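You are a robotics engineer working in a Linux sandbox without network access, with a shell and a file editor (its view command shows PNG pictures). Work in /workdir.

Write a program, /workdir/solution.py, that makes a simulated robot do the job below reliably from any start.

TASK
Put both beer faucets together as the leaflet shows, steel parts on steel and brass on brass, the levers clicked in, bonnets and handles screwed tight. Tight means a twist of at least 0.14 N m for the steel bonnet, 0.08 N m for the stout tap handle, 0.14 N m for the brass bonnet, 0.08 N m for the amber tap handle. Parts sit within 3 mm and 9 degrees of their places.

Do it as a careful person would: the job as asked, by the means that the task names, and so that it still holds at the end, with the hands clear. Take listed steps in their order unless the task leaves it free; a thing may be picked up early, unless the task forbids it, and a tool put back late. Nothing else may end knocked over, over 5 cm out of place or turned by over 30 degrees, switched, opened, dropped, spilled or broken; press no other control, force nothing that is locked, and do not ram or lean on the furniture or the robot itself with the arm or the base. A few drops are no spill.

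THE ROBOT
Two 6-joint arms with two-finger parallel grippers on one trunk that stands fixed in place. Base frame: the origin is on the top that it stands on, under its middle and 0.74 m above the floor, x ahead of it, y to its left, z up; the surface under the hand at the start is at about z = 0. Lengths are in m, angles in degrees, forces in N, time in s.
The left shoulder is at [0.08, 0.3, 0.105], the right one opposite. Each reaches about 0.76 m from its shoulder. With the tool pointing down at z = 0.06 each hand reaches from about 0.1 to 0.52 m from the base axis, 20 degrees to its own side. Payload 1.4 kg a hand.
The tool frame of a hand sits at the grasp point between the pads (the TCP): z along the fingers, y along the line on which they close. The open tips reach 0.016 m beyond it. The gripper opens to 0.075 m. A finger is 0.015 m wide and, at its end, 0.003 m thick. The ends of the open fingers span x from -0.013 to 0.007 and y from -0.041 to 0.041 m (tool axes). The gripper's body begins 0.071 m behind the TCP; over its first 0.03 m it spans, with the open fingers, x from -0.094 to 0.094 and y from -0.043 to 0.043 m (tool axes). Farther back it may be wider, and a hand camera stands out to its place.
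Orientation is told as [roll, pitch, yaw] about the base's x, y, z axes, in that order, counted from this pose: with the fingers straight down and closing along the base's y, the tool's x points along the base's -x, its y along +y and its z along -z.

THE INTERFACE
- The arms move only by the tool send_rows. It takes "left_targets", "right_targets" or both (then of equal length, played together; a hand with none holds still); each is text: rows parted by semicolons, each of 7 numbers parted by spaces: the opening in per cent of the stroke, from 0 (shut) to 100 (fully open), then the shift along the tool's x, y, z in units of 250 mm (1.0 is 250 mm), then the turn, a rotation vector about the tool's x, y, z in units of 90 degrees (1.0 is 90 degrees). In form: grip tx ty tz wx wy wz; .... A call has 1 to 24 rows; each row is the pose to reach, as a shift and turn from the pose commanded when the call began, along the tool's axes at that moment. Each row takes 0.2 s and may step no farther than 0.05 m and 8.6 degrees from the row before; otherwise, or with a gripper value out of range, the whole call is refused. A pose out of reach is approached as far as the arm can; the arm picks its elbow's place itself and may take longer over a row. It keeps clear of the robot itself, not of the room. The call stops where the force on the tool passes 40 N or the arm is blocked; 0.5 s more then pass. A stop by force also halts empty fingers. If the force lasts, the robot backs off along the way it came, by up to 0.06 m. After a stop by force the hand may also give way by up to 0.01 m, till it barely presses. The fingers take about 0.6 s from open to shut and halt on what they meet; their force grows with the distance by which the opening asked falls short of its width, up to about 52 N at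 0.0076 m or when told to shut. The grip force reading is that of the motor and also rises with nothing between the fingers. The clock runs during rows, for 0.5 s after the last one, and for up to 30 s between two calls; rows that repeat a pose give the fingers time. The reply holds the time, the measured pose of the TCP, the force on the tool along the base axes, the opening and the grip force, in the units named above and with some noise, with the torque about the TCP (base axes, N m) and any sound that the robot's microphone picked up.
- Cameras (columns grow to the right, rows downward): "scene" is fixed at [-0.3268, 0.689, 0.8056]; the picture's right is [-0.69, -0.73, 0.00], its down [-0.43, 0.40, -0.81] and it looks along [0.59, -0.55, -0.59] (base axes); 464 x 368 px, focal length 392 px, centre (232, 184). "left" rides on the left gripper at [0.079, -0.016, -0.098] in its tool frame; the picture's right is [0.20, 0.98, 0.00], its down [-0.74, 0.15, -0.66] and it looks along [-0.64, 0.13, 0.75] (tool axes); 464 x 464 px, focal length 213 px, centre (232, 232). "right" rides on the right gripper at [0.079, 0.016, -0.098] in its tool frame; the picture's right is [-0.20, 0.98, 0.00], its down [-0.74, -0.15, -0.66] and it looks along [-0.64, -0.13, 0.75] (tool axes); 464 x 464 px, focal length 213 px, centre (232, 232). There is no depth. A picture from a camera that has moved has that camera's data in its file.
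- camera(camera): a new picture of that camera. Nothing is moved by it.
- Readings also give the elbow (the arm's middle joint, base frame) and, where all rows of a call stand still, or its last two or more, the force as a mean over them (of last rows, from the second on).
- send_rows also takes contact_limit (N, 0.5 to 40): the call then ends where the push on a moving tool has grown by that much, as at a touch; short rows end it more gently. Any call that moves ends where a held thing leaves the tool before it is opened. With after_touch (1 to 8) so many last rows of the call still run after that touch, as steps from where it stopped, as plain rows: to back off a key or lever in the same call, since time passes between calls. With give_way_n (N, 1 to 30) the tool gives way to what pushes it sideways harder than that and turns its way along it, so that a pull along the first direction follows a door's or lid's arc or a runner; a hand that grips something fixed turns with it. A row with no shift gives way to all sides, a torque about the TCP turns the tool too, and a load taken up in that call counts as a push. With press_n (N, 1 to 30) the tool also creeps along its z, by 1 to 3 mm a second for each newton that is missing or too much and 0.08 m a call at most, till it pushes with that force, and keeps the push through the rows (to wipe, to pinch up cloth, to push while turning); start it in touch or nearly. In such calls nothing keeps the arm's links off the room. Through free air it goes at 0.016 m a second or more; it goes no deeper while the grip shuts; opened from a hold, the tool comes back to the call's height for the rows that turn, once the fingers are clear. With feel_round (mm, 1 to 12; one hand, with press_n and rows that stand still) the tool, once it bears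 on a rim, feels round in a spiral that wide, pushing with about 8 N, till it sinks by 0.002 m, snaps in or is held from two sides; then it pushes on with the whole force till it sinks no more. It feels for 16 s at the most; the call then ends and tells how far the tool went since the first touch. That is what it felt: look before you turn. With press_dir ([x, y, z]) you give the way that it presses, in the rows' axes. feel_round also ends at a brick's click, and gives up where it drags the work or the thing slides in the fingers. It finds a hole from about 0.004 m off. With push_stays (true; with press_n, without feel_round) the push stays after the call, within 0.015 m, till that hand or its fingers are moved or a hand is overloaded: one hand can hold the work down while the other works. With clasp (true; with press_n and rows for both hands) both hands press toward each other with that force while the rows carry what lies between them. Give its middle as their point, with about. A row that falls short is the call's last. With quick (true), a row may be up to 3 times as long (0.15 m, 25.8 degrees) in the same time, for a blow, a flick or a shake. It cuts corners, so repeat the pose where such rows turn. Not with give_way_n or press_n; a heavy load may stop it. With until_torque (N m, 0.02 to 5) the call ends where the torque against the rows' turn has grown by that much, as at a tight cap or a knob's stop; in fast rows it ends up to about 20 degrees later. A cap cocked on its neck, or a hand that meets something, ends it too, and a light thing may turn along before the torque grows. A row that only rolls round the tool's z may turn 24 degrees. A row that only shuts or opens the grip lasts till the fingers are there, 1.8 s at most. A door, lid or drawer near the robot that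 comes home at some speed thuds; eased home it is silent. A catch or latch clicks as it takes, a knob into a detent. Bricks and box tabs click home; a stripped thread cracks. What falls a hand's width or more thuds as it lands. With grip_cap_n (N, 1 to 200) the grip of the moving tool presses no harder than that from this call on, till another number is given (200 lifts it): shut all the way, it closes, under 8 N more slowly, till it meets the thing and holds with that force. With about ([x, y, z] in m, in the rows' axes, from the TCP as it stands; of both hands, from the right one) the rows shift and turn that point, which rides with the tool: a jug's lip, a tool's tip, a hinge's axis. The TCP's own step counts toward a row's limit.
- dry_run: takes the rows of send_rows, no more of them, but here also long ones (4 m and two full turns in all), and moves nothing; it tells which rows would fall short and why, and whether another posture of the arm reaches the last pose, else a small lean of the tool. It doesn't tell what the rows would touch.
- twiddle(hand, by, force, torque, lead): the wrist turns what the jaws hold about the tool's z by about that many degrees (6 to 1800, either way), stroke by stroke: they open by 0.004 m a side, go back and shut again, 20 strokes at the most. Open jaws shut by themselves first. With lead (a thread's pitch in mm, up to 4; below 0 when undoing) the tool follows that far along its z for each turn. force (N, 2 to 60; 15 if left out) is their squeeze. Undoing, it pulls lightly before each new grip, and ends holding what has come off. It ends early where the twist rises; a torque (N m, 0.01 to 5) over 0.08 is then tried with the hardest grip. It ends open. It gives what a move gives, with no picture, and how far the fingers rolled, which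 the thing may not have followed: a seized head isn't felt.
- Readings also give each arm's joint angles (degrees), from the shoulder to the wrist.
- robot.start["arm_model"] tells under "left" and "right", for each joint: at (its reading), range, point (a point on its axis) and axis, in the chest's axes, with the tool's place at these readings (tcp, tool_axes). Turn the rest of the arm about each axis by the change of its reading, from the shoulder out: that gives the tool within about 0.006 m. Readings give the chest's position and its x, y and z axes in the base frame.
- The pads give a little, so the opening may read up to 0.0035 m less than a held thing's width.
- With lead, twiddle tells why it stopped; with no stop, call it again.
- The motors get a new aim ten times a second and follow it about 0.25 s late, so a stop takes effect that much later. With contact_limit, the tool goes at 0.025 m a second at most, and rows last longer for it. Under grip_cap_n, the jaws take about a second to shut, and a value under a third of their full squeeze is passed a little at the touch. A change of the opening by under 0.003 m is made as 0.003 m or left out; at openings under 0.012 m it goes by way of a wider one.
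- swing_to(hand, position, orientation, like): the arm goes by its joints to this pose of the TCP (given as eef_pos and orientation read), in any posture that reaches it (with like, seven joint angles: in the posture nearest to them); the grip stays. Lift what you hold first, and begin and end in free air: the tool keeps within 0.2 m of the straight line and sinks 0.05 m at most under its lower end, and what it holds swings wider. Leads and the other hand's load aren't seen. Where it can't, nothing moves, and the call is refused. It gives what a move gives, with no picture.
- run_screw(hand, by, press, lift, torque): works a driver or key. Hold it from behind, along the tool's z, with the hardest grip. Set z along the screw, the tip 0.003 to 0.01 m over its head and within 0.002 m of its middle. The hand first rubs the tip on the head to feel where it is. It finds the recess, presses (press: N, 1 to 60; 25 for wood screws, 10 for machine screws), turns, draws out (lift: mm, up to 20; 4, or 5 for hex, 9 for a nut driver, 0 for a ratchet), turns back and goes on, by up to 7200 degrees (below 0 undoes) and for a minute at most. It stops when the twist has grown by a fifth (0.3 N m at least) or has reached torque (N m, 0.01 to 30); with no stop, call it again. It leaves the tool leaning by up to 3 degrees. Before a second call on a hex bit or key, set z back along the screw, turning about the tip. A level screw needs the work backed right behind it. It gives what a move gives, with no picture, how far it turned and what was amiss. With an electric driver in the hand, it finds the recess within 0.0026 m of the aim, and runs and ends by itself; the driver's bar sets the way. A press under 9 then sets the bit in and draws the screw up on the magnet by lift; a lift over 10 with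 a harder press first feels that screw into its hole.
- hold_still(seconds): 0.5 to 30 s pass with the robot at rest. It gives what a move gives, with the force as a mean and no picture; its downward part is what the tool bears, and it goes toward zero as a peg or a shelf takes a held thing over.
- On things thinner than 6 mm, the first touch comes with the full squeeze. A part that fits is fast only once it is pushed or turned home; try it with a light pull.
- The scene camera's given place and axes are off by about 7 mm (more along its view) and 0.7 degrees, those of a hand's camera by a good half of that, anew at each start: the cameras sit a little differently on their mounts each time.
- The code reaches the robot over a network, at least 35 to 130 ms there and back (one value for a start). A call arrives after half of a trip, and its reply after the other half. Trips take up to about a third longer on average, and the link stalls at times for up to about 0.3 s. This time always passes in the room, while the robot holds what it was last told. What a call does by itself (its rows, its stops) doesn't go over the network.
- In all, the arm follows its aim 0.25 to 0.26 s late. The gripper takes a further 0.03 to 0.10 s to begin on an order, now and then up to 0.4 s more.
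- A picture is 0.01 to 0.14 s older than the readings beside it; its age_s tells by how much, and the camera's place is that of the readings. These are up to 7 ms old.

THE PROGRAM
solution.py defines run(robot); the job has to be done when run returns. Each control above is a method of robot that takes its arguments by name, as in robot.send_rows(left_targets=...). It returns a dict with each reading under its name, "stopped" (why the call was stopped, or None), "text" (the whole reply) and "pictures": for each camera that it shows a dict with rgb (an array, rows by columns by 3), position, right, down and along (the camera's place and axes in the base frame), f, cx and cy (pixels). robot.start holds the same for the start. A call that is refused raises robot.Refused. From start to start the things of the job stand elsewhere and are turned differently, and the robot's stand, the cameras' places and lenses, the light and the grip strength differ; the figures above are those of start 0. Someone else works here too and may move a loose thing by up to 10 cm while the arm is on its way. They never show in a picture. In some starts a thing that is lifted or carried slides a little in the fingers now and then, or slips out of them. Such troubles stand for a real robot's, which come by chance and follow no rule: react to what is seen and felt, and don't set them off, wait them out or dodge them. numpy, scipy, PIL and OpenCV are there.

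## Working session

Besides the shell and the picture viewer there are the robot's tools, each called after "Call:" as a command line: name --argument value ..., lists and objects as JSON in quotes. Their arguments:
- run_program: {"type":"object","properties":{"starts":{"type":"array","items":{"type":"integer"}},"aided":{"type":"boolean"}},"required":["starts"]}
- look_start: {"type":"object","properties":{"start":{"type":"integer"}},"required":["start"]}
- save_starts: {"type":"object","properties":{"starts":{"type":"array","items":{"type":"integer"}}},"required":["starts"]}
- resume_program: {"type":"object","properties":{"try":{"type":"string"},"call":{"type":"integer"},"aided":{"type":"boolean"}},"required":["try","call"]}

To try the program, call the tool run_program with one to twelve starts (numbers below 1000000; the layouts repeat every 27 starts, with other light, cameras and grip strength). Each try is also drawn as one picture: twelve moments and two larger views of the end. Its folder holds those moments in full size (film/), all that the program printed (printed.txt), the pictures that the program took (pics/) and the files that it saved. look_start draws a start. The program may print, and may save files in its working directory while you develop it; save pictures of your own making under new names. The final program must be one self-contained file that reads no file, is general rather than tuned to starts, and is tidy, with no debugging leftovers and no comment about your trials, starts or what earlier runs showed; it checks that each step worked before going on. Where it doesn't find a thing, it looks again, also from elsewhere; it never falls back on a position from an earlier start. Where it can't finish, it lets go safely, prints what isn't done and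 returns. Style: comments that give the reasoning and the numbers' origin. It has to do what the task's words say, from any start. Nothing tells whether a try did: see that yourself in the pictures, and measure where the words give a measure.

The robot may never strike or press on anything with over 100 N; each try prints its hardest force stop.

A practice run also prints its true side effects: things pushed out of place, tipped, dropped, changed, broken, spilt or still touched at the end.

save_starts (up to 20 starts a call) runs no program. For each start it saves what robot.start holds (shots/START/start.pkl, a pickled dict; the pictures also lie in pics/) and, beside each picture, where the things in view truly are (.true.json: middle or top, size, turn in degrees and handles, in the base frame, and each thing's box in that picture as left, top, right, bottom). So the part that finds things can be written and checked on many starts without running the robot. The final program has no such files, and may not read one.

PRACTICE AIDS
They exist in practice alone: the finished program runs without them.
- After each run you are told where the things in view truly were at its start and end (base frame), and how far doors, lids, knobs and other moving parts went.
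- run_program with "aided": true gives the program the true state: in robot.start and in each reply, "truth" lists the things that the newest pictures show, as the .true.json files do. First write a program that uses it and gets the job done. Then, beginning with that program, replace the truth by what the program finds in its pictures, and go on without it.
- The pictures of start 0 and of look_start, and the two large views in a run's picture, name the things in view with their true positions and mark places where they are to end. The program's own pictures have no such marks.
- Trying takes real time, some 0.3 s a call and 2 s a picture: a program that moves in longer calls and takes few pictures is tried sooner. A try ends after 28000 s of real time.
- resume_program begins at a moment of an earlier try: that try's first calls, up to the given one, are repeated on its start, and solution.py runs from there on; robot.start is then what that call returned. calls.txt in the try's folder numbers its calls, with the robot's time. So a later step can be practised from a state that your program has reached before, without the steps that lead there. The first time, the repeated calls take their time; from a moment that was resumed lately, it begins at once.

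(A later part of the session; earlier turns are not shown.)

```bash
cd /workdir; cat src/d_arm.py; cat dev/an17.py; cat dev/h.py
```

```text
# ======================================================================================
# One arm: its calibrated model, its moves and its camera
# ======================================================================================

STROKE = 0.075
ROW_SHIFT, ROW_TURN = 0.04, 8 * DEG  # a little under the interface's limits for one row

# What self-calibration estimates for each arm, and how large each error may be: the
# camera's mount (shift, turn), the joints' zeros, the foot (shift, tilt), the links' give.
MOUNT, ZEROS, FOOT_SHIFT, FOOT_TILT, GIVE = (slice(0, 6), slice(6, 12), slice(12, 15),
                                             slice(15, 17), slice(17, 23))
ERROR_SPREAD = np.r_[[4 * MM] * 3, [0.4 * DEG] * 3, [2 * DEG] * 6, [2.5 * MM] * 3,
                     [1 * DEG] * 2, [0.1] * 6]
# Half the play in each gear: a link trails its motor by this much. What then remains
# unexplained in a single pose is JOINT_NOISE.
PLAY = np.array([0.125, 0.03, 0.02, 0.02, 0.045, 0.025]) * DEG
JOINT_NOISE = np.array([0.07, 0.025, 0.03, 0.035, 0.035, 0.025]) * DEG
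# Friction holds a motor this far short of its aim.
FRICTION = np.array([0.25, 0.42, 0.42, 0.36, 0.38, 0.25]) * DEG
# A swing that dies away leaves each joint in the middle of its friction band.
DITHER = np.outer([1, -1, 0.9, -0.8, 0.7, -0.6, 0.4, 0], [0.7, 1, -1, 1, -1, 0.7]) * 0.55 * DEG
STIFFNESS = np.array([80.0, 80.0, 80.0, 10.0, 10.0, 10.0])  # N m per radian behind the aim
TORQUE_NOISE = np.array([0.25, 0.35, 0.35, 0.03, 0.03, 0.02])  # N m, from sticking and slipping
NO_LOAD = np.zeros((0, 4))


class Trouble(Exception):
    """A step went wrong; the caller may try again another way."""


class OutOfReach(Trouble):
    """The arm can't take a pose, or the robot won't let it."""


def true_pose(side, motors, errors, trail=0.0):
    """Where the tool truly is at these motor angles."""
    q = motors + errors[ZEROS] + sag(side, motors) * (1 + errors[GIVE]) + trail
    tcp, axes = forward(side, q)
    tilt, foot = from_rotvec(np.r_[errors[FOOT_TILT], 0]), arm_foot(side) * [1, 1, 0]
    return (tcp - foot) @ tilt.T + foot + errors[FOOT_SHIFT], tilt @ axes


def true_camera(side, motors, errors, trail=0.0):
    tcp, axes = true_pose(side, motors, errors, trail)
    place, turned = camera_mount(side, errors[MOUNT])
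    return tcp + axes @ place, axes @ turned


class Arm:
    def __init__(self, robot, side):
        self.robot, self.side = robot, side
        self.name = "left" if side > 0 else "right"
        self.errors = np.zeros(len(ERROR_SPREAD))
        self.trail = np.zeros(6)
        self.motors = None
        self.read(robot.start)
        self.aim = self.motors.copy()
        self.adrift = False  # whether the robot's own aim may differ from that one
        self.opening = STROKE
        self.refused = np.zeros((0, 6))  # postures in which the robot would meet itself
        self.load = NO_LOAD  # balls that cover a held thing, in the tool frame
        self.heard = []

    def read(self, reply):
        told = Rotation.from_euler("xyz", reply[self.name + "_orientation"], degrees=True)
        motors = inverse(self.side, np.array(reply[self.name + "_eef_pos"], float),
                         told.as_matrix() @ FINGERS_DOWN)
        if not np.isfinite(motors).all():
            motors = np.delete(reply[self.name + "_joint angles"], 2) * DEG
        if self.motors is not None:
            self.trail = np.clip(self.trail - (motors - self.motors), -PLAY, PLAY)
        self.motors, self.reply = motors, reply
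        self.width = reply[self.name + "_grip_width"]
        self.force = np.array(reply[self.name + "_wrist_force"], float)

    def pose(self):
        return true_pose(self.side, self.motors, self.errors, self.trail)

    def motors_for(self, tcp, axes):
        """Motor angles that truly bring the tool to these poses; NaN where out of reach."""
        tilt = from_rotvec(np.r_[self.errors[FOOT_TILT], 0])
        foot = arm_foot(self.side) * [1, 1, 0]
        q = inverse(self.side, (tcp - foot - self.errors[FOOT_SHIFT]) @ tilt + foot, tilt.T @ axes)
        q = q - self.errors[ZEROS]
        return q - sag(self.side, q - sag(self.side, q)) * (1 + self.errors[GIVE])

    def rows(self, aims, opening):
        origin, origin_axes = forward(self.side, self.aim)
        tcps, axes = forward(self.side, aims)
        turns = to_rotvec(origin_axes.T @ axes)
        for k in range(1, len(turns)):
            if np.linalg.norm(turns[k] - turns[k - 1]) > np.pi:  # go on past half a turn
                turns[k] -= 2 * np.pi * unit(turns[k])
        rows = np.c_[np.full(len(aims), 100 * np.clip(opening / STROKE, 0, 1)),
                     (tcps - origin) @ origin_axes / 0.25, turns / (np.pi / 2)]
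        return {self.name + "_targets": "; ".join(" ".join(f"{value:.6f}" for value in row)
                                                  for row in rows)}

    def balks_at(self, path):
        """The first posture on this path that the robot would refuse to take, or None."""
        knots = np.r_[[self.aim], path]
        lengths = np.r_[0, np.cumsum(abs(np.diff(knots, axis=0)).max(1) + 1e-6)]
        count = int(np.clip(lengths[-1] / (6 * DEG), 1, 24 - len(path)))
        stops = np.union1d(np.linspace(0, lengths[-1], count + 1), lengths)[1:]
        aims = np.stack([np.interp(stops, lengths, joint) for joint in knots.T], 1)
        try:
            rows = self.rows(aims, self.opening)
            row = re.search(r"fall short: row (\d+)", self.robot.dry_run(**rows)["text"])
        except self.robot.Refused:
            return None  # too long to be tried at once; the move itself will tell
        return aims[int(row.group(1)) - 1] if row else None

    def play(self, aims, opening=None, **options):
        """Sends motor aims as rows, one each. Gives the reason for a stop, or None."""
        aims = np.atleast_2d(aims)
        if opening is not None:
            self.opening = opening
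        for first in range(0, len(aims), 24):
            batch = aims[first:first + 24]
            try:
                reply = self.robot.send_rows(**self.rows(batch, self.opening), **options)
            except self.robot.Refused as refusal:
                raise Trouble(f"a move was refused ({refusal})") from refusal
            for aim in batch:
                # Follow each motor through its friction to know on which side the play lies.
                motors = np.clip(self.motors, aim - FRICTION, aim + FRICTION)
                self.trail = np.clip(self.trail - (motors - self.motors), -PLAY, PLAY)
                self.motors = motors
            self.read(reply)
            self.heard.append(str(reply.get("heard", "")))
            fell_short = next((key for key in reply if "out of reach" in key), None)
            if reply["stopped"] or fell_short:
                self.aim, self.adrift = self.motors.copy(), bool(fell_short)
                return reply["stopped"] or fell_short
            self.aim = batch[-1].copy()
        return None

    def follow(self, path, opening=None, pace=1.0, rest=1, **options):
        """Moves through these motor angles, in rows no longer than `pace` times the limit."""
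        aims, last = [], self.aim
        for goal in np.atleast_2d(path):
            tcps, axes = forward(self.side, np.linspace(last, goal, 21))
            turns = np.linalg.norm(to_rotvec(axes[:-1].transpose(0, 2, 1) @ axes[1:]), axis=1)
            shifts = np.linalg.norm(np.diff(tcps, axis=0), axis=1)
            count = int(np.ceil(20 * max(shifts.max() / ROW_SHIFT, turns.max() / ROW_TURN) / pace))
            aims += list(np.linspace(last, goal, max(count, 1) + 1)[1:])
            last = goal
        return self.play(aims + [last] * rest, opening, **options)

    def pushing(self, motors, force):
        """Aims that make the fingertips push with this force (a vector) at these motor angles."""
        tcps, axes = forward(self.side, motors[..., None, :] + 1e-6 * np.eye(7, 6, -1))
        work = ((tcps + 0.015 * axes[..., 2]) * force[..., None, :]).sum(-1)
        return motors + (work[..., 1:] - work[..., :1]) / 1e-6 / STIFFNESS

    def trace(self, tcps, axes, force=0 * UP):
        """Moves through close poses, each motor's aim leading by as much as friction holds it."""
        path = self.motors_for(tcps, axes)
        lead = FRICTION * np.clip(np.diff(np.r_[[self.motors], path], axis=0) / (0.04 * DEG), -1, 1)
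        aims = self.pushing(path, force) + lead
        if joint_room(aims).min() < 0:
            raise OutOfReach(f"a pose is out of the {self.name} hand's reach")
        stop = self.play(aims)
        if stop:
            raise (OutOfReach if "out of reach" in stop else Trouble)(
                f"the {self.name} hand was stopped: {stop}")

    def glide(self, tcp, axes, step=4 * MM):
        """Moves along a straight line, by `step` (and 0.6 degrees for each mm of it) a row."""
        start, start_axes = true_pose(self.side, self.motors, self.errors)
        spin = to_rotvec(axes @ start_axes.T)
        count = int(max(np.linalg.norm(tcp - start), np.linalg.norm(spin) / DEG / 0.6 * MM) / step) + 1
        share = np.arange(1, count + 1)[:, None] / count
        self.trace(start + share * (tcp - start), from_rotvec(share * spin) @ start_axes)

    def shift(self, way):
        tcp, axes = self.pose()
        self.glide(tcp + way, axes)

    def settle(self, tcp, axes, point, tolerance):
        """Shakes the joints loose till a point of the tool frame is where this pose puts it."""
        goal, bias = self.motors_for(tcp, axes), np.zeros(6)
        for attempt in range(6):
            now, now_axes = self.pose()
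            if np.linalg.norm((now - tcp + (now_axes - axes) @ point) * [1, 1, 0.5]) < tolerance:
                break
            if attempt:
                bias -= 0.5 * (self.motors - goal)
            self.play(goal + bias + DITHER * (-1)**attempt)

    def find_aim(self):
        """Lets the free arm come to rest on the robot's aim, which a move that fell short left unknown."""
        rests, self.adrift = [], False
        for swing in (DITHER, -DITHER):
            self.play(self.aim + swing)
            rests.append(self.motors)
        self.aim = np.mean(rests, 0)

    def twist(self, pivot, facing):
        """The hand's clockwise twist (N m) about the upright through a pivot, friction included.

        The joints' torques are split into forces through the pivot, a moment that tips the hand
        toward its facing, and the twist. Nothing tips it much sideways.
        """
        tcps, axes = true_pose(self.side, self.motors + 1e-6 * np.eye(7, 6, -1), self.errors)
        shifts = tcps[1:] + axes[1:] @ ((pivot - tcps[0]) @ axes[0]) - pivot
        spins = to_rotvec(axes[1:] @ axes[0].T) @ turn(2, facing)
        slopes = np.c_[shifts, spins] / 1e-6 / TORQUE_NOISE[:, None]
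        torques = STIFFNESS * (self.aim - self.motors) / TORQUE_NOISE
        spread = np.array([20, 20, 20, 0.03, 1, 1])
        return -np.linalg.solve(slopes.T @ slopes + np.diag(spread**-2), slopes.T @ torques)[5]

    def lean_on(self, force):
        """Builds up a push on what the hand holds or touches."""
        self.play(np.linspace(self.aim, self.pushing(self.motors, force), 7)[1:])

    def relax(self):
        """Takes the push off whatever the hand touches, so that it won't jump when let go."""
        self.follow([self.motors], pace=0.5)

    def open(self, opening):
        self.play([self.aim] * 2, opening)

    def shut(self, force):
        self.play([self.aim] * 2, 0.0, grip_cap_n=force)

    def look(self):
        """A new picture of the hand camera, posed by the calibrated model."""
        return self.posed(self.robot.camera(camera=self.name)["pictures"][self.name])

    def posed(self, picture):
        view = View(picture)
        view.side, view.motors, view.trail = self.side, self.motors.copy(), self.trail.copy()
        view.opening = self.width
        return self.repose(view)

    def repose(self, view):
        view.place, view.axes = true_camera(self.side, view.motors, self.errors, view.trail)
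        view.blocked = gripper_mask(view, camera_mount(self.side, self.errors[MOUNT]), view.opening)
        return view


# ======================================================================================
# The room: what stands where, and paths that keep clear of it
# ======================================================================================

LITTER = 30 * MM  # nothing loose is higher than a lying handle (28 mm)


class Room:
    def __init__(self, arms):
        self.arms = arms
        self.solids = {"robot": robot_solids()}
        self.random = np.random.default_rng(0)

    def distance(self, points, ignore=(), beyond=0.05):
        """Distance of points from the nearest solid; exact only up to `beyond`."""
        flat = points.reshape(-1, 3)
        nearest = np.full(len(flat), beyond + 0.1)
        for name, solids in self.solids.items():
            for solid in solids if name not in ignore else ():
                extent = (abs(solid.axes) @ solid.half[[0, -2, -1]]) + solid.pad + beyond
                near = np.flatnonzero(abs(flat[:, 0] - solid.middle[0]) < extent[0])
                near = near[(abs(flat[near, 1:] - solid.middle[1:]) < extent[1:]).all(1)]
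                nearest[near] = np.minimum(nearest[near], solid.distance(flat[near]))
        return nearest.reshape(points.shape[:-1])

    def balls(self, arm, motors, opening, load):
        hand = np.concatenate([hand_balls(arm.side, opening), load])
        tcp, axes = true_pose(arm.side, motors, arm.errors)
        links, radii = link_balls(arm.side, motors)
        places = tcp[..., None, :] + hand[:, :3] @ axes.swapaxes(-1, -2)
        return np.concatenate([links, places], -2), np.r_[radii, hand[:, 3]]

    def clearance(self, arm, motors, opening=None, load=None, ignore=(), working=False):
        """The least gap between the arm, with what it holds, and all else, for each posture.

        On its way the arm keeps above whatever may lie about. While `working` its fingertips
        may reach the table, and the other arm is taken to be out of the way.
        """
        motors = np.atleast_2d(motors)
        gaps = np.full(len(motors), -1.0)
        usable = joint_room(motors) > 0.7 * DEG
        if not usable.any():
            return gaps
        opening = max(arm.opening, arm.width) if opening is None else opening
        places, radii = self.balls(arm, motors[usable], opening, arm.load if load is None else load)
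        # The upper arm stands on its foot, so it counts only as an obstacle for the hand.
        upper, lower, hand = slice(0, 4), slice(4, None), slice(8, None)
        floor = np.where(radii < 5 * MM, -5 * MM, 0) if working else np.full(len(radii), LITTER)
        gap = np.minimum(self.distance(places[:, lower], ignore, 0.09),
                         places[:, lower, 2] - floor[lower])
        own = np.linalg.norm(places[:, hand, None] - places[:, None, upper], axis=-1)
        gap = np.minimum((gap - radii[lower]).min(1),
                         (own - radii[hand, None] - radii[upper]).min((1, 2)))
        guard = guard_gap(arm.side, motors[usable], opening)
        gap = np.minimum(gap, (guard + 4 * MM) / 3 if working else guard + 8 * MM)
        for posture in arm.refused:
            gap = np.minimum(gap, 0.25 * (np.linalg.norm(motors[usable] - posture, axis=1) - 5 * DEG))
        other = self.arms[-arm.side]
        theirs, their_radii = self.balls(other, other.motors, max(other.opening, other.width), other.load)
        if working:
            theirs, their_radii = theirs[:1], their_radii[:1]
        squares = ((places**2).sum(-1)[..., None] + (theirs**2).sum(-1) - 2 * places @ theirs.T)
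        apart = (np.sqrt(np.maximum(squares, 0)) - their_radii).min(-1) - radii
        # The robot keeps its arms apart by itself, and would cut a move short to do so.
        gaps[usable] = np.minimum(gap, apart.min(1) - 0.015)
        return gaps

    def route(self, arm, goal, margin=0.015):
        """Way points in motor angles from the arm's place to the goal (RRT-Connect)."""
        ends = np.clip([arm.aim, goal], JOINT_MIN + 1 * DEG, JOINT_MAX - 1 * DEG)
        # An end that lies close to something may be left no closer than it is.
        end_gaps = np.minimum(self.clearance(arm, ends), margin) - 1.5 * MM

        def free(a, b):
            steps = np.linspace(a, b, int(abs(b - a).max() / (1.5 * DEG)) + 2)
            away = abs(steps[:, None] - ends).max(-1)
            needed = np.minimum(end_gaps + 0.05 * np.maximum(away - 2 * DEG, 0), margin).min(1)
            return all((self.clearance(arm, steps[k::4]) >= needed[k::4]).all()
                       for k in (2, 0, 1, 3) if k < len(steps))

        if free(*ends):
            return [goal]
        trees = [([end], [None]) for end in ends]
        low = np.maximum(np.minimum(ends.min(0), [-20 * DEG] * 6) - 25 * DEG, JOINT_MIN)
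        high = np.minimum(ends.max(0) + 25 * DEG, JOINT_MAX)
        low[2:5] = np.maximum(ends.min(0)[2:5] - 45 * DEG, JOINT_MIN[2:5])
        for attempt in range(1500):
            target = self.random.uniform(low, high)
            reached = []
            for nodes, parents in trees if attempt % 2 else trees[::-1]:
                nearest = int(np.linalg.norm(np.array(nodes) - target, axis=1).argmin())
                if not reached:
                    way = target - nodes[nearest]
                    stride = self.random.uniform(5, 30) * DEG
                    target = nodes[nearest] + way * min(1, stride / abs(way).max())
                if not free(nodes[nearest], target):
                    break
                nodes.append(target)
                parents.append(nearest)
                reached.append(target)
            if len(reached) == 2:
                break
        else:
            raise Trouble("no free way for the arm")
        halves = []
        for nodes, parents in trees:
            at, half = len(nodes) - 1, []
            while at is not None:
                half.append(nodes[at])
                at = parents[at]
            halves.append(half)
        path, short = halves[0][::-1] + halves[1][1:], []
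        while len(path) > 1:
            skip = next(k for k in range(len(path) - 1, 0, -1) if k == 1 or free(path[0], path[k]))
            path = path[skip:]
            short.append(path[0])
        return short

    def travel(self, arm, goal):
        """Moves to the goal. The robot keeps more room to itself than the balls do, so ask it."""
        try:
            for _ in range(8):
                path = self.route(arm, goal)
                refused = arm.balks_at(path)
                if refused is None:
                    break
                if abs(refused - goal).max() < 4 * DEG:
                    raise Trouble("the arm would meet the robot there")
                arm.refused = np.r_[arm.refused, [refused]]
            else:
                raise Trouble("no way past the robot itself")
        finally:
            arm.refused = arm.refused[:0]
        stop = arm.follow(path)
        if stop:
            raise Trouble(f"the {arm.name} arm was stopped on its way: {stop}")
        if arm.adrift:
            arm.find_aim()

    def viewpoints(self, arm, target, distances, slants, count=4000, margin=0.02, spot=(232, 125)):
        """Free postures from which the hand camera has the target near a pixel clear of the jaws.

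        `slants` bound the ray's angle from straight down. Gives motor angles and camera places.
        """
        facing = self.random.uniform(-np.pi, np.pi, count)
        slant = self.random.uniform(*slants, count)
        rays = heading(facing) * np.sin(slant)[:, None] - UP * np.cos(slant)[:, None]
        eyes = target - rays * self.random.uniform(*distances, (count, 1))
        place, turned = camera_mount(arm.side, arm.errors[MOUNT])
        in_tool = axes_about(turned @ [(spot[0] - 232) / 213, (spot[1] - 232) / 213, 1])
        spin = self.random.uniform(-np.pi, np.pi, count)
        axes = turn(2, facing) @ turn(1, np.pi - slant) @ turn(2, spin) @ in_tool.T
        motors = arm.motors_for(eyes - axes @ place, axes)
        keep = np.flatnonzero((joint_room(motors) > 4 * DEG) & (abs(motors[:, 4] - np.pi / 2) < 1.15))
        keep = keep[:300]
        keep = keep[self.clearance(arm, motors[keep]) > margin]
        return motors[keep], eyes[keep]

    def in_sight(self, arm, motors, eyes, target, ignore=()):
        """Whether neither a solid nor the arm itself stands between each eye and the target."""
        rays = eyes[:, None] + np.linspace(0.1, 0.93, 16)[:, None] * (target - eyes)[:, None]
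        places, radii = link_balls(arm.side, motors)
        own = np.linalg.norm(rays[:, :, None] - places[:, None, :8], axis=-1) - radii[:8]
        return (self.distance(rays, ignore).min(1) > 2 * MM) & (own.min((1, 2)) > 0)

    def visit(self, arm, postures, merit):
        """Goes to the best of these postures that can be reached; tells whether there was one."""
        for k in np.argsort(-merit)[:4]:
            try:
                self.travel(arm, postures[k])
                return True
            except Trouble:
                continue
        return False

    def park(self, arm):
        """Takes the hand to its own side, above the boards and short of the cards."""
        goal = arm.motors_for(np.array([0.28, 0.36 * arm.side, 0.2]),
                              tool_axes(10 * DEG * arm.side, 30 * DEG))
        if abs(arm.motors - goal).max() > 3 * DEG:
            self.travel(arm, goal)
import sys; exec(open('/workdir/dev/lib.py').read())
R=sys.argv[1]; hi=int(sys.argv[2])
job,n,truth=load(R+'/ck0.pkl'); sc=job.scene; cal=sc.calibration
for a in sc.arms.values(): e=a.errors; print(a.name,'mount',e[:3]/MM,e[3:6]/DEG,'zeros',e[ZEROS]/DEG,'foot',e[FOOT_SHIFT]/MM,e[FOOT_TILT]/DEG,'give',e[GIVE])
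print('stand',cal.stand[:2]/MM,cal.stand[2]/DEG)
C=[int(l.split()[0]) for l in open(f'{R}/calls.txt') if 'camera' in l]
for c in C:
    if c>hi: break
    f=pic(R,c)
    if 'scene' in f: continue
    v=viewof(job,f,0.075 if c<=n else 0.026); v.blocked=gripper_mask(v,camera_mount(v.side,sc.arms[v.side].errors[MOUNT]),0.075)|gripper_mask(v,camera_mount(v.side,sc.arms[v.side].errors[MOUNT]),0.02)
    try: ok=cal.sight(v,False,(10,7,5,3,2,1.5))
    except Exception as e: ok=False
    if ok:
        _,pose,info=cal.sightings[-1]; t=twist_between(pose,cal.in_stand((v.place,v.axes),cal.stand),cal.PIVOT); sd=np.sqrt(np.diag(np.linalg.inv(info+np.eye(6))))
        print(c,'L' if v.side>0 else 'R',(v.motors/DEG).round().astype(int),(t[:3]/MM).round(1),(t[3:]/DEG).round(2),'sd',(sd[:3]/MM).round(1))
dump((cal.sightings,),'tmp/sight.pkl')

# ---------------- dev harness (not part of the final program) ----------------
import pickle,os,time,sys
np.set_printoptions(precision=2,suppress=True,linewidth=200)
VERBOSE=False
class Proxy:
    def __init__(s,robot):
        s.r=robot; s.start=robot.start; s.Refused=robot.Refused; s.n=0; s.truth={}; s.last=robot.start; s.log=[]; s.note(robot.start)
    def note(s,rep):
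        if 'time' in rep: s.last=rep
        s.seen=rep.get('truth') or []
        if isinstance(s.seen,dict): s.seen=s.seen.get('things',[])
        for t in s.seen:
            L=s.truth.setdefault(t['name'],[]); two=t['name'] in('lever seat','bearing cup','drying board')
            if not two: L[:]=[t]; continue
            d=[np.linalg.norm(np.array(o['centre'])-t['centre']) for o in L]
            if d and min(d)<0.01: L[int(np.argmin(d))]=t
            else: L.append(t)
    def __getattr__(s,name):
        f=getattr(s.r,name)
        def call(**k):
            s.n+=1; rep=f(**k); s.note(rep)
            if name=='dry_run' and 'short' in rep['text'] and VERBOSE: print('DRY',rep['text'][:260],len(str(k).split(';')),str(k).split(';')[-1])
            return rep
        return call
class P_(pickle.Pickler):
    def persistent_id(s,o):
        if isinstance(o,Proxy): return 'robot'
        if isinstance(o,Shape): return next(n for n in('SEAT','CUP','COLLAR','BONNET','LEVER','HANDLE') if globals()[n].length==o.length)
        if isinstance(o,type) and globals().get(o.__name__) is o and o.__name__!='Rotation': return o.__name__
        return None
def dump(o,path):
    with open(path,'wb') as f: P_(f).dump(o)
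def load(path,robot=None):
    class U(pickle.Unpickler):
        def persistent_load(s,k): return robot if k=='robot' else globals()[k]
    with open(path,'rb') as f: return U(f).load()
def startno(): return os.path.basename(os.getcwd()).split('start')[-1]
def checkpoint(job,name):
    r=job.scene.robot; job.scene.calibration.sightings=[]; dump((job,r.n,r.truth),f'/workdir/ck/{name}_{startno()}.pkl'); print('CK',name,os.path.basename(os.getcwd()),'call',r.n,'t',r.last['time'])
def restore(robot,name):
    r=Proxy(robot); job,r.n,r.truth=load(f'/workdir/ck/{name}_{startno()}.pkl',r); return job
def snap(view,name): cv2.imwrite(name+'.png',view.rgb[...,::-1].astype(np.uint8))

def log(*a): print(*a,file=LOGF,flush=True)
LOGF=open('log.txt','w') if 'start' in os.path.basename(os.getcwd()) else sys.stdout
HOOKS={}
def hook(name,*a):
    if name in HOOKS: HOOKS[name](*a)
TN={'amber handle':'amber tap handle','stout handle':'stout tap handle','first cup':'bearing cup','second cup':'bearing cup','first seat':'lever seat','second seat':'lever seat'}
def true_of(robot,part,near):
    L=[t for t in robot.seen if t['name']==TN.get(part.name,part.name)]
    return min(L,key=lambda t:np.linalg.norm(t['centre']-near)) if L else None
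def overlay(v,items,name,half=40,z=6):
    c=v.pixels(items[0][1]+items[0][2]*min(items[0][0].length/2,0.03))
    M=np.array([[z,0,z*(half-c[0])],[0,z,z*(half-c[1])]]); im=cv2.warpAffine(v.rgb,M,(2*half*z,)*2,flags=cv2.INTER_CUBIC).clip(0,255).astype(np.uint8)[...,::-1].copy()
    for (shape,place,axis),col in zip(items,[(0,0,255),(0,255,0),(255,255,0)]):
        axes=axes_about(axis); e=shape.edges((v.place-place)@axes,1.5*MM).moved(place,axes)
        for a in v.pixels(e.points)@M[:,:2].T+M[:,2]: cv2.circle(im,tuple((a*16).astype(int)),14,col,-1,cv2.LINE_AA,4)
    cv2.imwrite(name+'.png',im)
```

```bash
cd /workdir; cat src/i_hands.py src/k_run.py
```

```text
# ======================================================================================
# Taking parts and putting them down
# ======================================================================================

class Lost(Trouble):
    """A part isn't where it was thought to be, or something unknown lies beside it."""

    def __init__(self, part, how, place):
        super().__init__(f"the {part.name} {how}")
        self.part, self.place = part, place


def grips(arm, width):
    """Whether the shut jaws are as wide as the part; the pads give by up to 3.5 mm."""
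    return -3.7 * MM < arm.width - width < 2.5 * MM


class Hands:
    def __init__(self, scene):
        self.scene, self.room, self.arms = scene, scene.room, scene.arms
        self.planner = Planner(scene)
        self.arm = self.part = self.hold = self.width = None  # of the part in hand

    def approach(self, arm, tcp, axes, shifts, opening=None):
        """Goes to the first of these shifts of a pose; tells whether the robot would go on to the rest."""
        self.room.park(self.arms[-arm.side])
        if opening is not None and abs(arm.opening - opening) > 3 * MM:
            arm.open(opening)  # the robot judges a move by the jaws as they stand
        short, *goals = arm.motors_for(tcp + np.array(shifts), np.array([axes] * len(shifts)))
        try:
            refused = arm.balks_at([short, *goals])
            if refused is None or abs(refused - goals[-1]).max() > abs(short - goals).max():
                self.room.travel(arm, short)
                if arm.balks_at(goals) is None:
                    return True
        except Trouble as trouble:
            log(trouble)
        log("spurned", goals[-1] / DEG)
        self.planner.spurn(arm, tcp, axes)
        return False

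    def inspect(self, arm, part):
        """Takes a close look at a part, which has to bear it out. Gives the views."""
        self.room.park(self.arms[-arm.side])
        views = self.scene.close_views(arm, part)
        if views and not self.scene.refit(part, views, either_way=True):
            part.doubts.append(part.middle())
            raise Lost(part, "isn't where it was seen", part.middle())
        return views

    def take(self, part, arm, faucet):
        """Picks a part up; with a faucet, in a way that suits it. Tells whether there was one."""
        scene = self.scene
        views = self.inspect(arm, part)
        untried = (pick for pick in self.planner.picks(part, [arm], faucet)
                   if not self.planner.is_spurned(arm, arm.motors_for(*pick.tool(part))))
        for pick in itertools.islice(untried, 40):
            # The touch on the table aims 8 mm deeper than the pick.
            shifts = pick.way_out, pick.rise, 0 * UP, -8 * MM * UP * (not pick.slants)
            if self.approach(arm, *pick.tool(part), shifts, pick.opening):
                break
        else:
            return False
        views.append(scene.look(arm))
        if not scene.refit(part, views):
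            raise Lost(part, "was moved", part.middle())
        try:
            self.reach_down(part, pick, views)
            arm.shut(FITTINGS[part.shape].force)
            if not grips(arm, pick.width):
                raise Lost(part, f"wasn't in the jaws ({arm.width / MM:.1f} mm)", part.middle())
        except Trouble:
            self.planner.spurn(arm, *pick.tool(part))
            self.back_off(arm, pick.opening, pick.rise)
            self.back_off(arm, pick.opening, pick.way_out - pick.rise)
            raise
        self.arm, self.part, self.width = arm, part, arm.width
        self.note(Hold.on(arm, part.foot, part.axis, centred=not pick.hold.bank))
        scene.put(part, None)
        for way in (pick.rise, pick.way_out - pick.rise):
            with contextlib.suppress(OutOfReach):
                arm.shift(way)
        if not pick.hold.bank:
            self.check_hold()
        return True

    def reach_down(self, part, pick, views):
        """Brings the open jaws round a part. The table, where it is felt, corrects its height."""
        arm, scene = pick.arm, self.scene
        tcp, axes = pick.tool(part)
        arm.glide(tcp + pick.rise, axes, 6 * MM)
        arm.settle(tcp + pick.rise, axes, TIP_CORNERS.mean(0), 1.5 * MM)
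        tips = np.concatenate([on_finger(TIP_CORNERS, finger, pick.opening) for finger in (-1, 1)])
        under = tcp + tips @ axes.T
        ground = scene.support(part.middle())
        level = (self.room.distance(under * [1, 1, 0] + (ground + 5 * MM) * UP, [part.name]).min() > 4 * MM
                 and all(abs(scene.support(point) - ground) < 1 * MM for point in under))
        if level and not pick.slants and part.lowest() < ground + 3.5 * MM:
            arm.glide(tcp - (under[:, 2].min() - part.lowest() + 4.5 * MM) * UP, axes, 2.5 * MM)
            now, now_axes = arm.pose()
            felt = (now + tips @ now_axes.T)[:, 2].min()
            log(f"felt {felt / MM:.1f} seen {part.lowest() / MM:.1f}")
            if felt > part.lowest() + 4.5 * MM:
                raise Lost(part, "has something in the way beside it", part.middle())
            scene.put(part, part.foot + (felt - part.lowest()) * UP, part.axis)
            if not part.is_rod:
                scene.refit(part, views, (3, 2, 1.5), felt)
            tcp, axes = pick.tool(part)
        with contextlib.suppress(OutOfReach):  # falling just short will do; the grip tells
            arm.glide(tcp, axes, 2.5 * MM)
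        arm.settle(tcp, axes, TIP_CORNERS.mean(0), (2 if pick.slants else 0.7) * MM)
        log("reached", (arm.pose()[0] - tcp) / MM, arm.adrift, pick.slants)

    def back_off(self, arm, opening, way):
        """Sets the jaws' opening and draws them away, as far as the arm reaches."""
        arm.relax()
        arm.open(opening)
        tcp, axes = arm.pose()
        ends = tcp + np.linspace(1, 0.1, 10)[:, None] * way
        reachable = joint_room(arm.motors_for(ends, np.array([axes] * 10))) > 2 * DEG
        if reachable.any():
            with contextlib.suppress(OutOfReach):
                arm.glide(ends[reachable.argmax()], axes, 6 * MM)

    def note(self, hold):
        self.hold, self.arm.load = hold, hold.balls(self.part.shape)

    def forget(self):
        self.arm.load = NO_LOAD
        self.arm = self.part = self.hold = None

    def check_grip(self):
        if self.arm.width < self.width - 3 * MM:
            lost = Lost(self.part, "slipped out", self.hold.part_pose(self.arm)[0])
            self.forget()
            raise lost

    def check_hold(self):
        """Looks how far the part has slid in the jaws. One camera can't tell how it leans."""
        arm, part = self.arm, self.part
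        self.check_grip()
        view = self.scene.look(arm)
        view.blocked[:] = 0
        foot, axis, contrasts = part.fit([view], *self.hold.part_pose(arm), [1 * MM, 0.3 * MM, 1 * MM],
                                         0, (6, 4, 3, 2, 1.5), arm.pose()[1])
        hold = Hold.on(arm, foot, axis)
        log("hold", (hold.foot - self.hold.foot) / MM, contrasts)
        hook("hold", self, view, hold)
        if contrasts[0] > FOUND:
            self.note(hold)

    def post_watch(self):
        """Brings the other hand's camera beside the rod in hand; tells whether it got there."""
        room, watcher = self.room, self.arms[-self.arm.side]
        foot, axis = self.hold.part_pose(self.arm)
        target, across = foot + 0.4 * self.part.shape.length * axis, self.arm.pose()[1][:, 1]
        for farthest in (0.22, 0.32):
            postures, eyes = room.viewpoints(watcher, target, (farthest - 0.1, farthest),
                                             (45 * DEG, 90 * DEG), 20000, 0.03)
            aside = abs(unit(eyes - target) @ across)
            usable = (room.in_sight(watcher, postures, eyes, foot) & (aside > 0.45)
                      & ((eyes - target) @ self.arm.pose()[1][:, 2] > -0.05))
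            merit = aside - 3 * np.linalg.norm(eyes - target, axis=1)
            log("watch", len(postures), usable.sum(), merit[usable].max(initial=-9))
            if room.visit(watcher, postures[usable], merit[usable]):
                return True
        return False

    def watch(self):
        """Finds with both hands' cameras how the rod sits in the jaws; tells whether it shows."""
        arm = self.arm
        self.check_grip()
        tcp, axes = arm.pose()
        own, other = arm.look(), self.arms[-arm.side].look()
        other.blocked |= other.silhouette([
            tcp + on_finger(piece, finger, arm.width) @ axes.T
            for piece in FINGER_PIECES + [GRIPPER_BODY] for finger in (-1, 1)])
        foot, axis, contrasts = self.part.seek([own, other], *self.hold.part_pose(arm), axes)
        hold = Hold.on(arm, foot, axis, centred=False)
        log("watched", (hold.foot - self.hold.foot) / MM, f"{(hold.lean - self.hold.lean) / DEG:.1f} bank {hold.bank / DEG:.1f}", contrasts)
        hook("watch", self, [own, other], hold)
        if contrasts[1] > 0.45:
            self.note(hold)
        return contrasts[1] > 0.45

    def set_aside(self, faucet=None):
        """Puts the part in hand on the bare mat; with a faucet, where it can be taken there."""
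        arm, part, hold, opening = self.arm, self.part, self.hold, self.width + 13 * MM
        for foot, axis, spin in self.planner.resting_places(arm, part, hold, opening, faucet):
            tcp, axes = hold.tool(foot, spin, part_frame(axis))
            arrived = self.approach(arm, tcp, axes, (LIFT * UP, 0 * UP))
            self.check_grip()
            if arrived:
                break
        else:
            raise Trouble(f"there is no room to put the {part.name} down")
        arm.glide(tcp + 6 * MM * UP, axes, 6 * MM)
        arm.glide(tcp - 2 * MM * UP, axes, 2 * MM)
        self.scene.put(part, hold.part_pose(arm)[0] * [1, 1, 0] + foot[2] * UP, axis)
        self.forget()
        self.back_off(arm, opening, LIFT * UP)

    def get_free(self):
        """After a mishap: puts down what is carried, and draws back from whatever is near."""
        if self.part:
            self.check_grip()
            foot = self.hold.part_pose(self.arm)[0]
            # Straight up frees it from a neck or a lever.
            self.back_off(self.arm, 0.0, (LIFT if foot[2] < 0.1 else STEM * MM + 25 * MM) * UP)
            self.set_aside()
        for arm in self.arms.values():
            if self.room.clearance(arm, arm.motors)[0] < 8 * MM:
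                self.back_off(arm, max(arm.opening, arm.width + 10 * MM), -40 * MM * arm.pose()[1][:, 2])

    def move_aside(self, part):
        """Takes a part out of another's way; tells whether a hand could get at it."""
        for pick in self.planner.picks(part, self.arms.values())[:1]:
            if self.take(part, pick.arm, None):
                self.set_aside()
                return True
        return False

    def make_room(self, part):
        """Sees to it that a part can be taken: by a closer look, or by moving a neighbour."""
        arms, planner = self.arms.values(), self.planner
        self.inspect(min(arms, key=lambda arm: level_distance(arm_foot(arm.side), part.foot)), part)
        if planner.picks(part, arms):
            return
        near = [other for other in self.scene.loose_parts()
                if other is not part and level_distance(other.middle(), part.middle()) < 0.13]
        near.sort(key=lambda other: (not planner.picks(part, arms, ignore=[other.name]),
                                     min(solid.distance(part.middle()) for solid in other.solids())))
        if not (planner.picks(part, arms, ignore=[other.name for other in near])
                and any(self.move_aside(other) for other in near)):
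            part.doubts.append(part.middle())
            raise Lost(part, "is where no hand can get at it", part.middle())

    def fetch(self, part, faucet):
        """Ends with the part in hand, held so that it can be brought to the faucet."""
        for _ in range(6):
            onward = faucet
            picks = self.planner.picks(part, self.arms.values(), faucet)
            if not picks or picks[0].merit < 0.15:
                aside = self.planner.picks(part, self.arms.values())
                if aside and (not picks or aside[0].merit > picks[0].merit + 0.25):
                    picks, onward = aside, None
            log(part.name, *[f"{pick.arm.name} lean {pick.hold.lean / DEG:.0f} merit {pick.merit:.2f}" for pick in picks[:1]], "" if onward else "aside")
            if not picks:
                self.make_room(part)
            elif self.take(part, picks[0].arm, onward):
                if onward:
                    return
                self.set_aside(faucet)
        raise Trouble(f"the {part.name} can't be taken in a way that suits its faucet")


LEAFLET = ("seat", "lever", "cup", "bonnet", "collar", "handle")  # each on both faucets in turn


def run(robot):
    job, undone = Job(robot), {}
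    if not job.insist(job.look_over):
        print("Not done: nothing is fitted, as the table couldn't be made out.")
    for kind in LEAFLET:
        for faucet in job.faucets:
            if faucet in undone or not job.insist(job.fit, kind, faucet):
                undone.setdefault(faucet, []).append(kind)
    for faucet in job.faucets:
        if faucet not in undone and not job.insist(job.finish, faucet):
            undone[faucet] = ["standing the handle upright"]
    for arm in job.arms.values():
        job.insist(job.room.park, arm)
    for faucet in job.faucets:
        print(f"Not done on the {faucet.metal} faucet: {', '.join(undone[faucet])}." if faucet in undone
              else f"The {faucet.metal} faucet is put together.")
```

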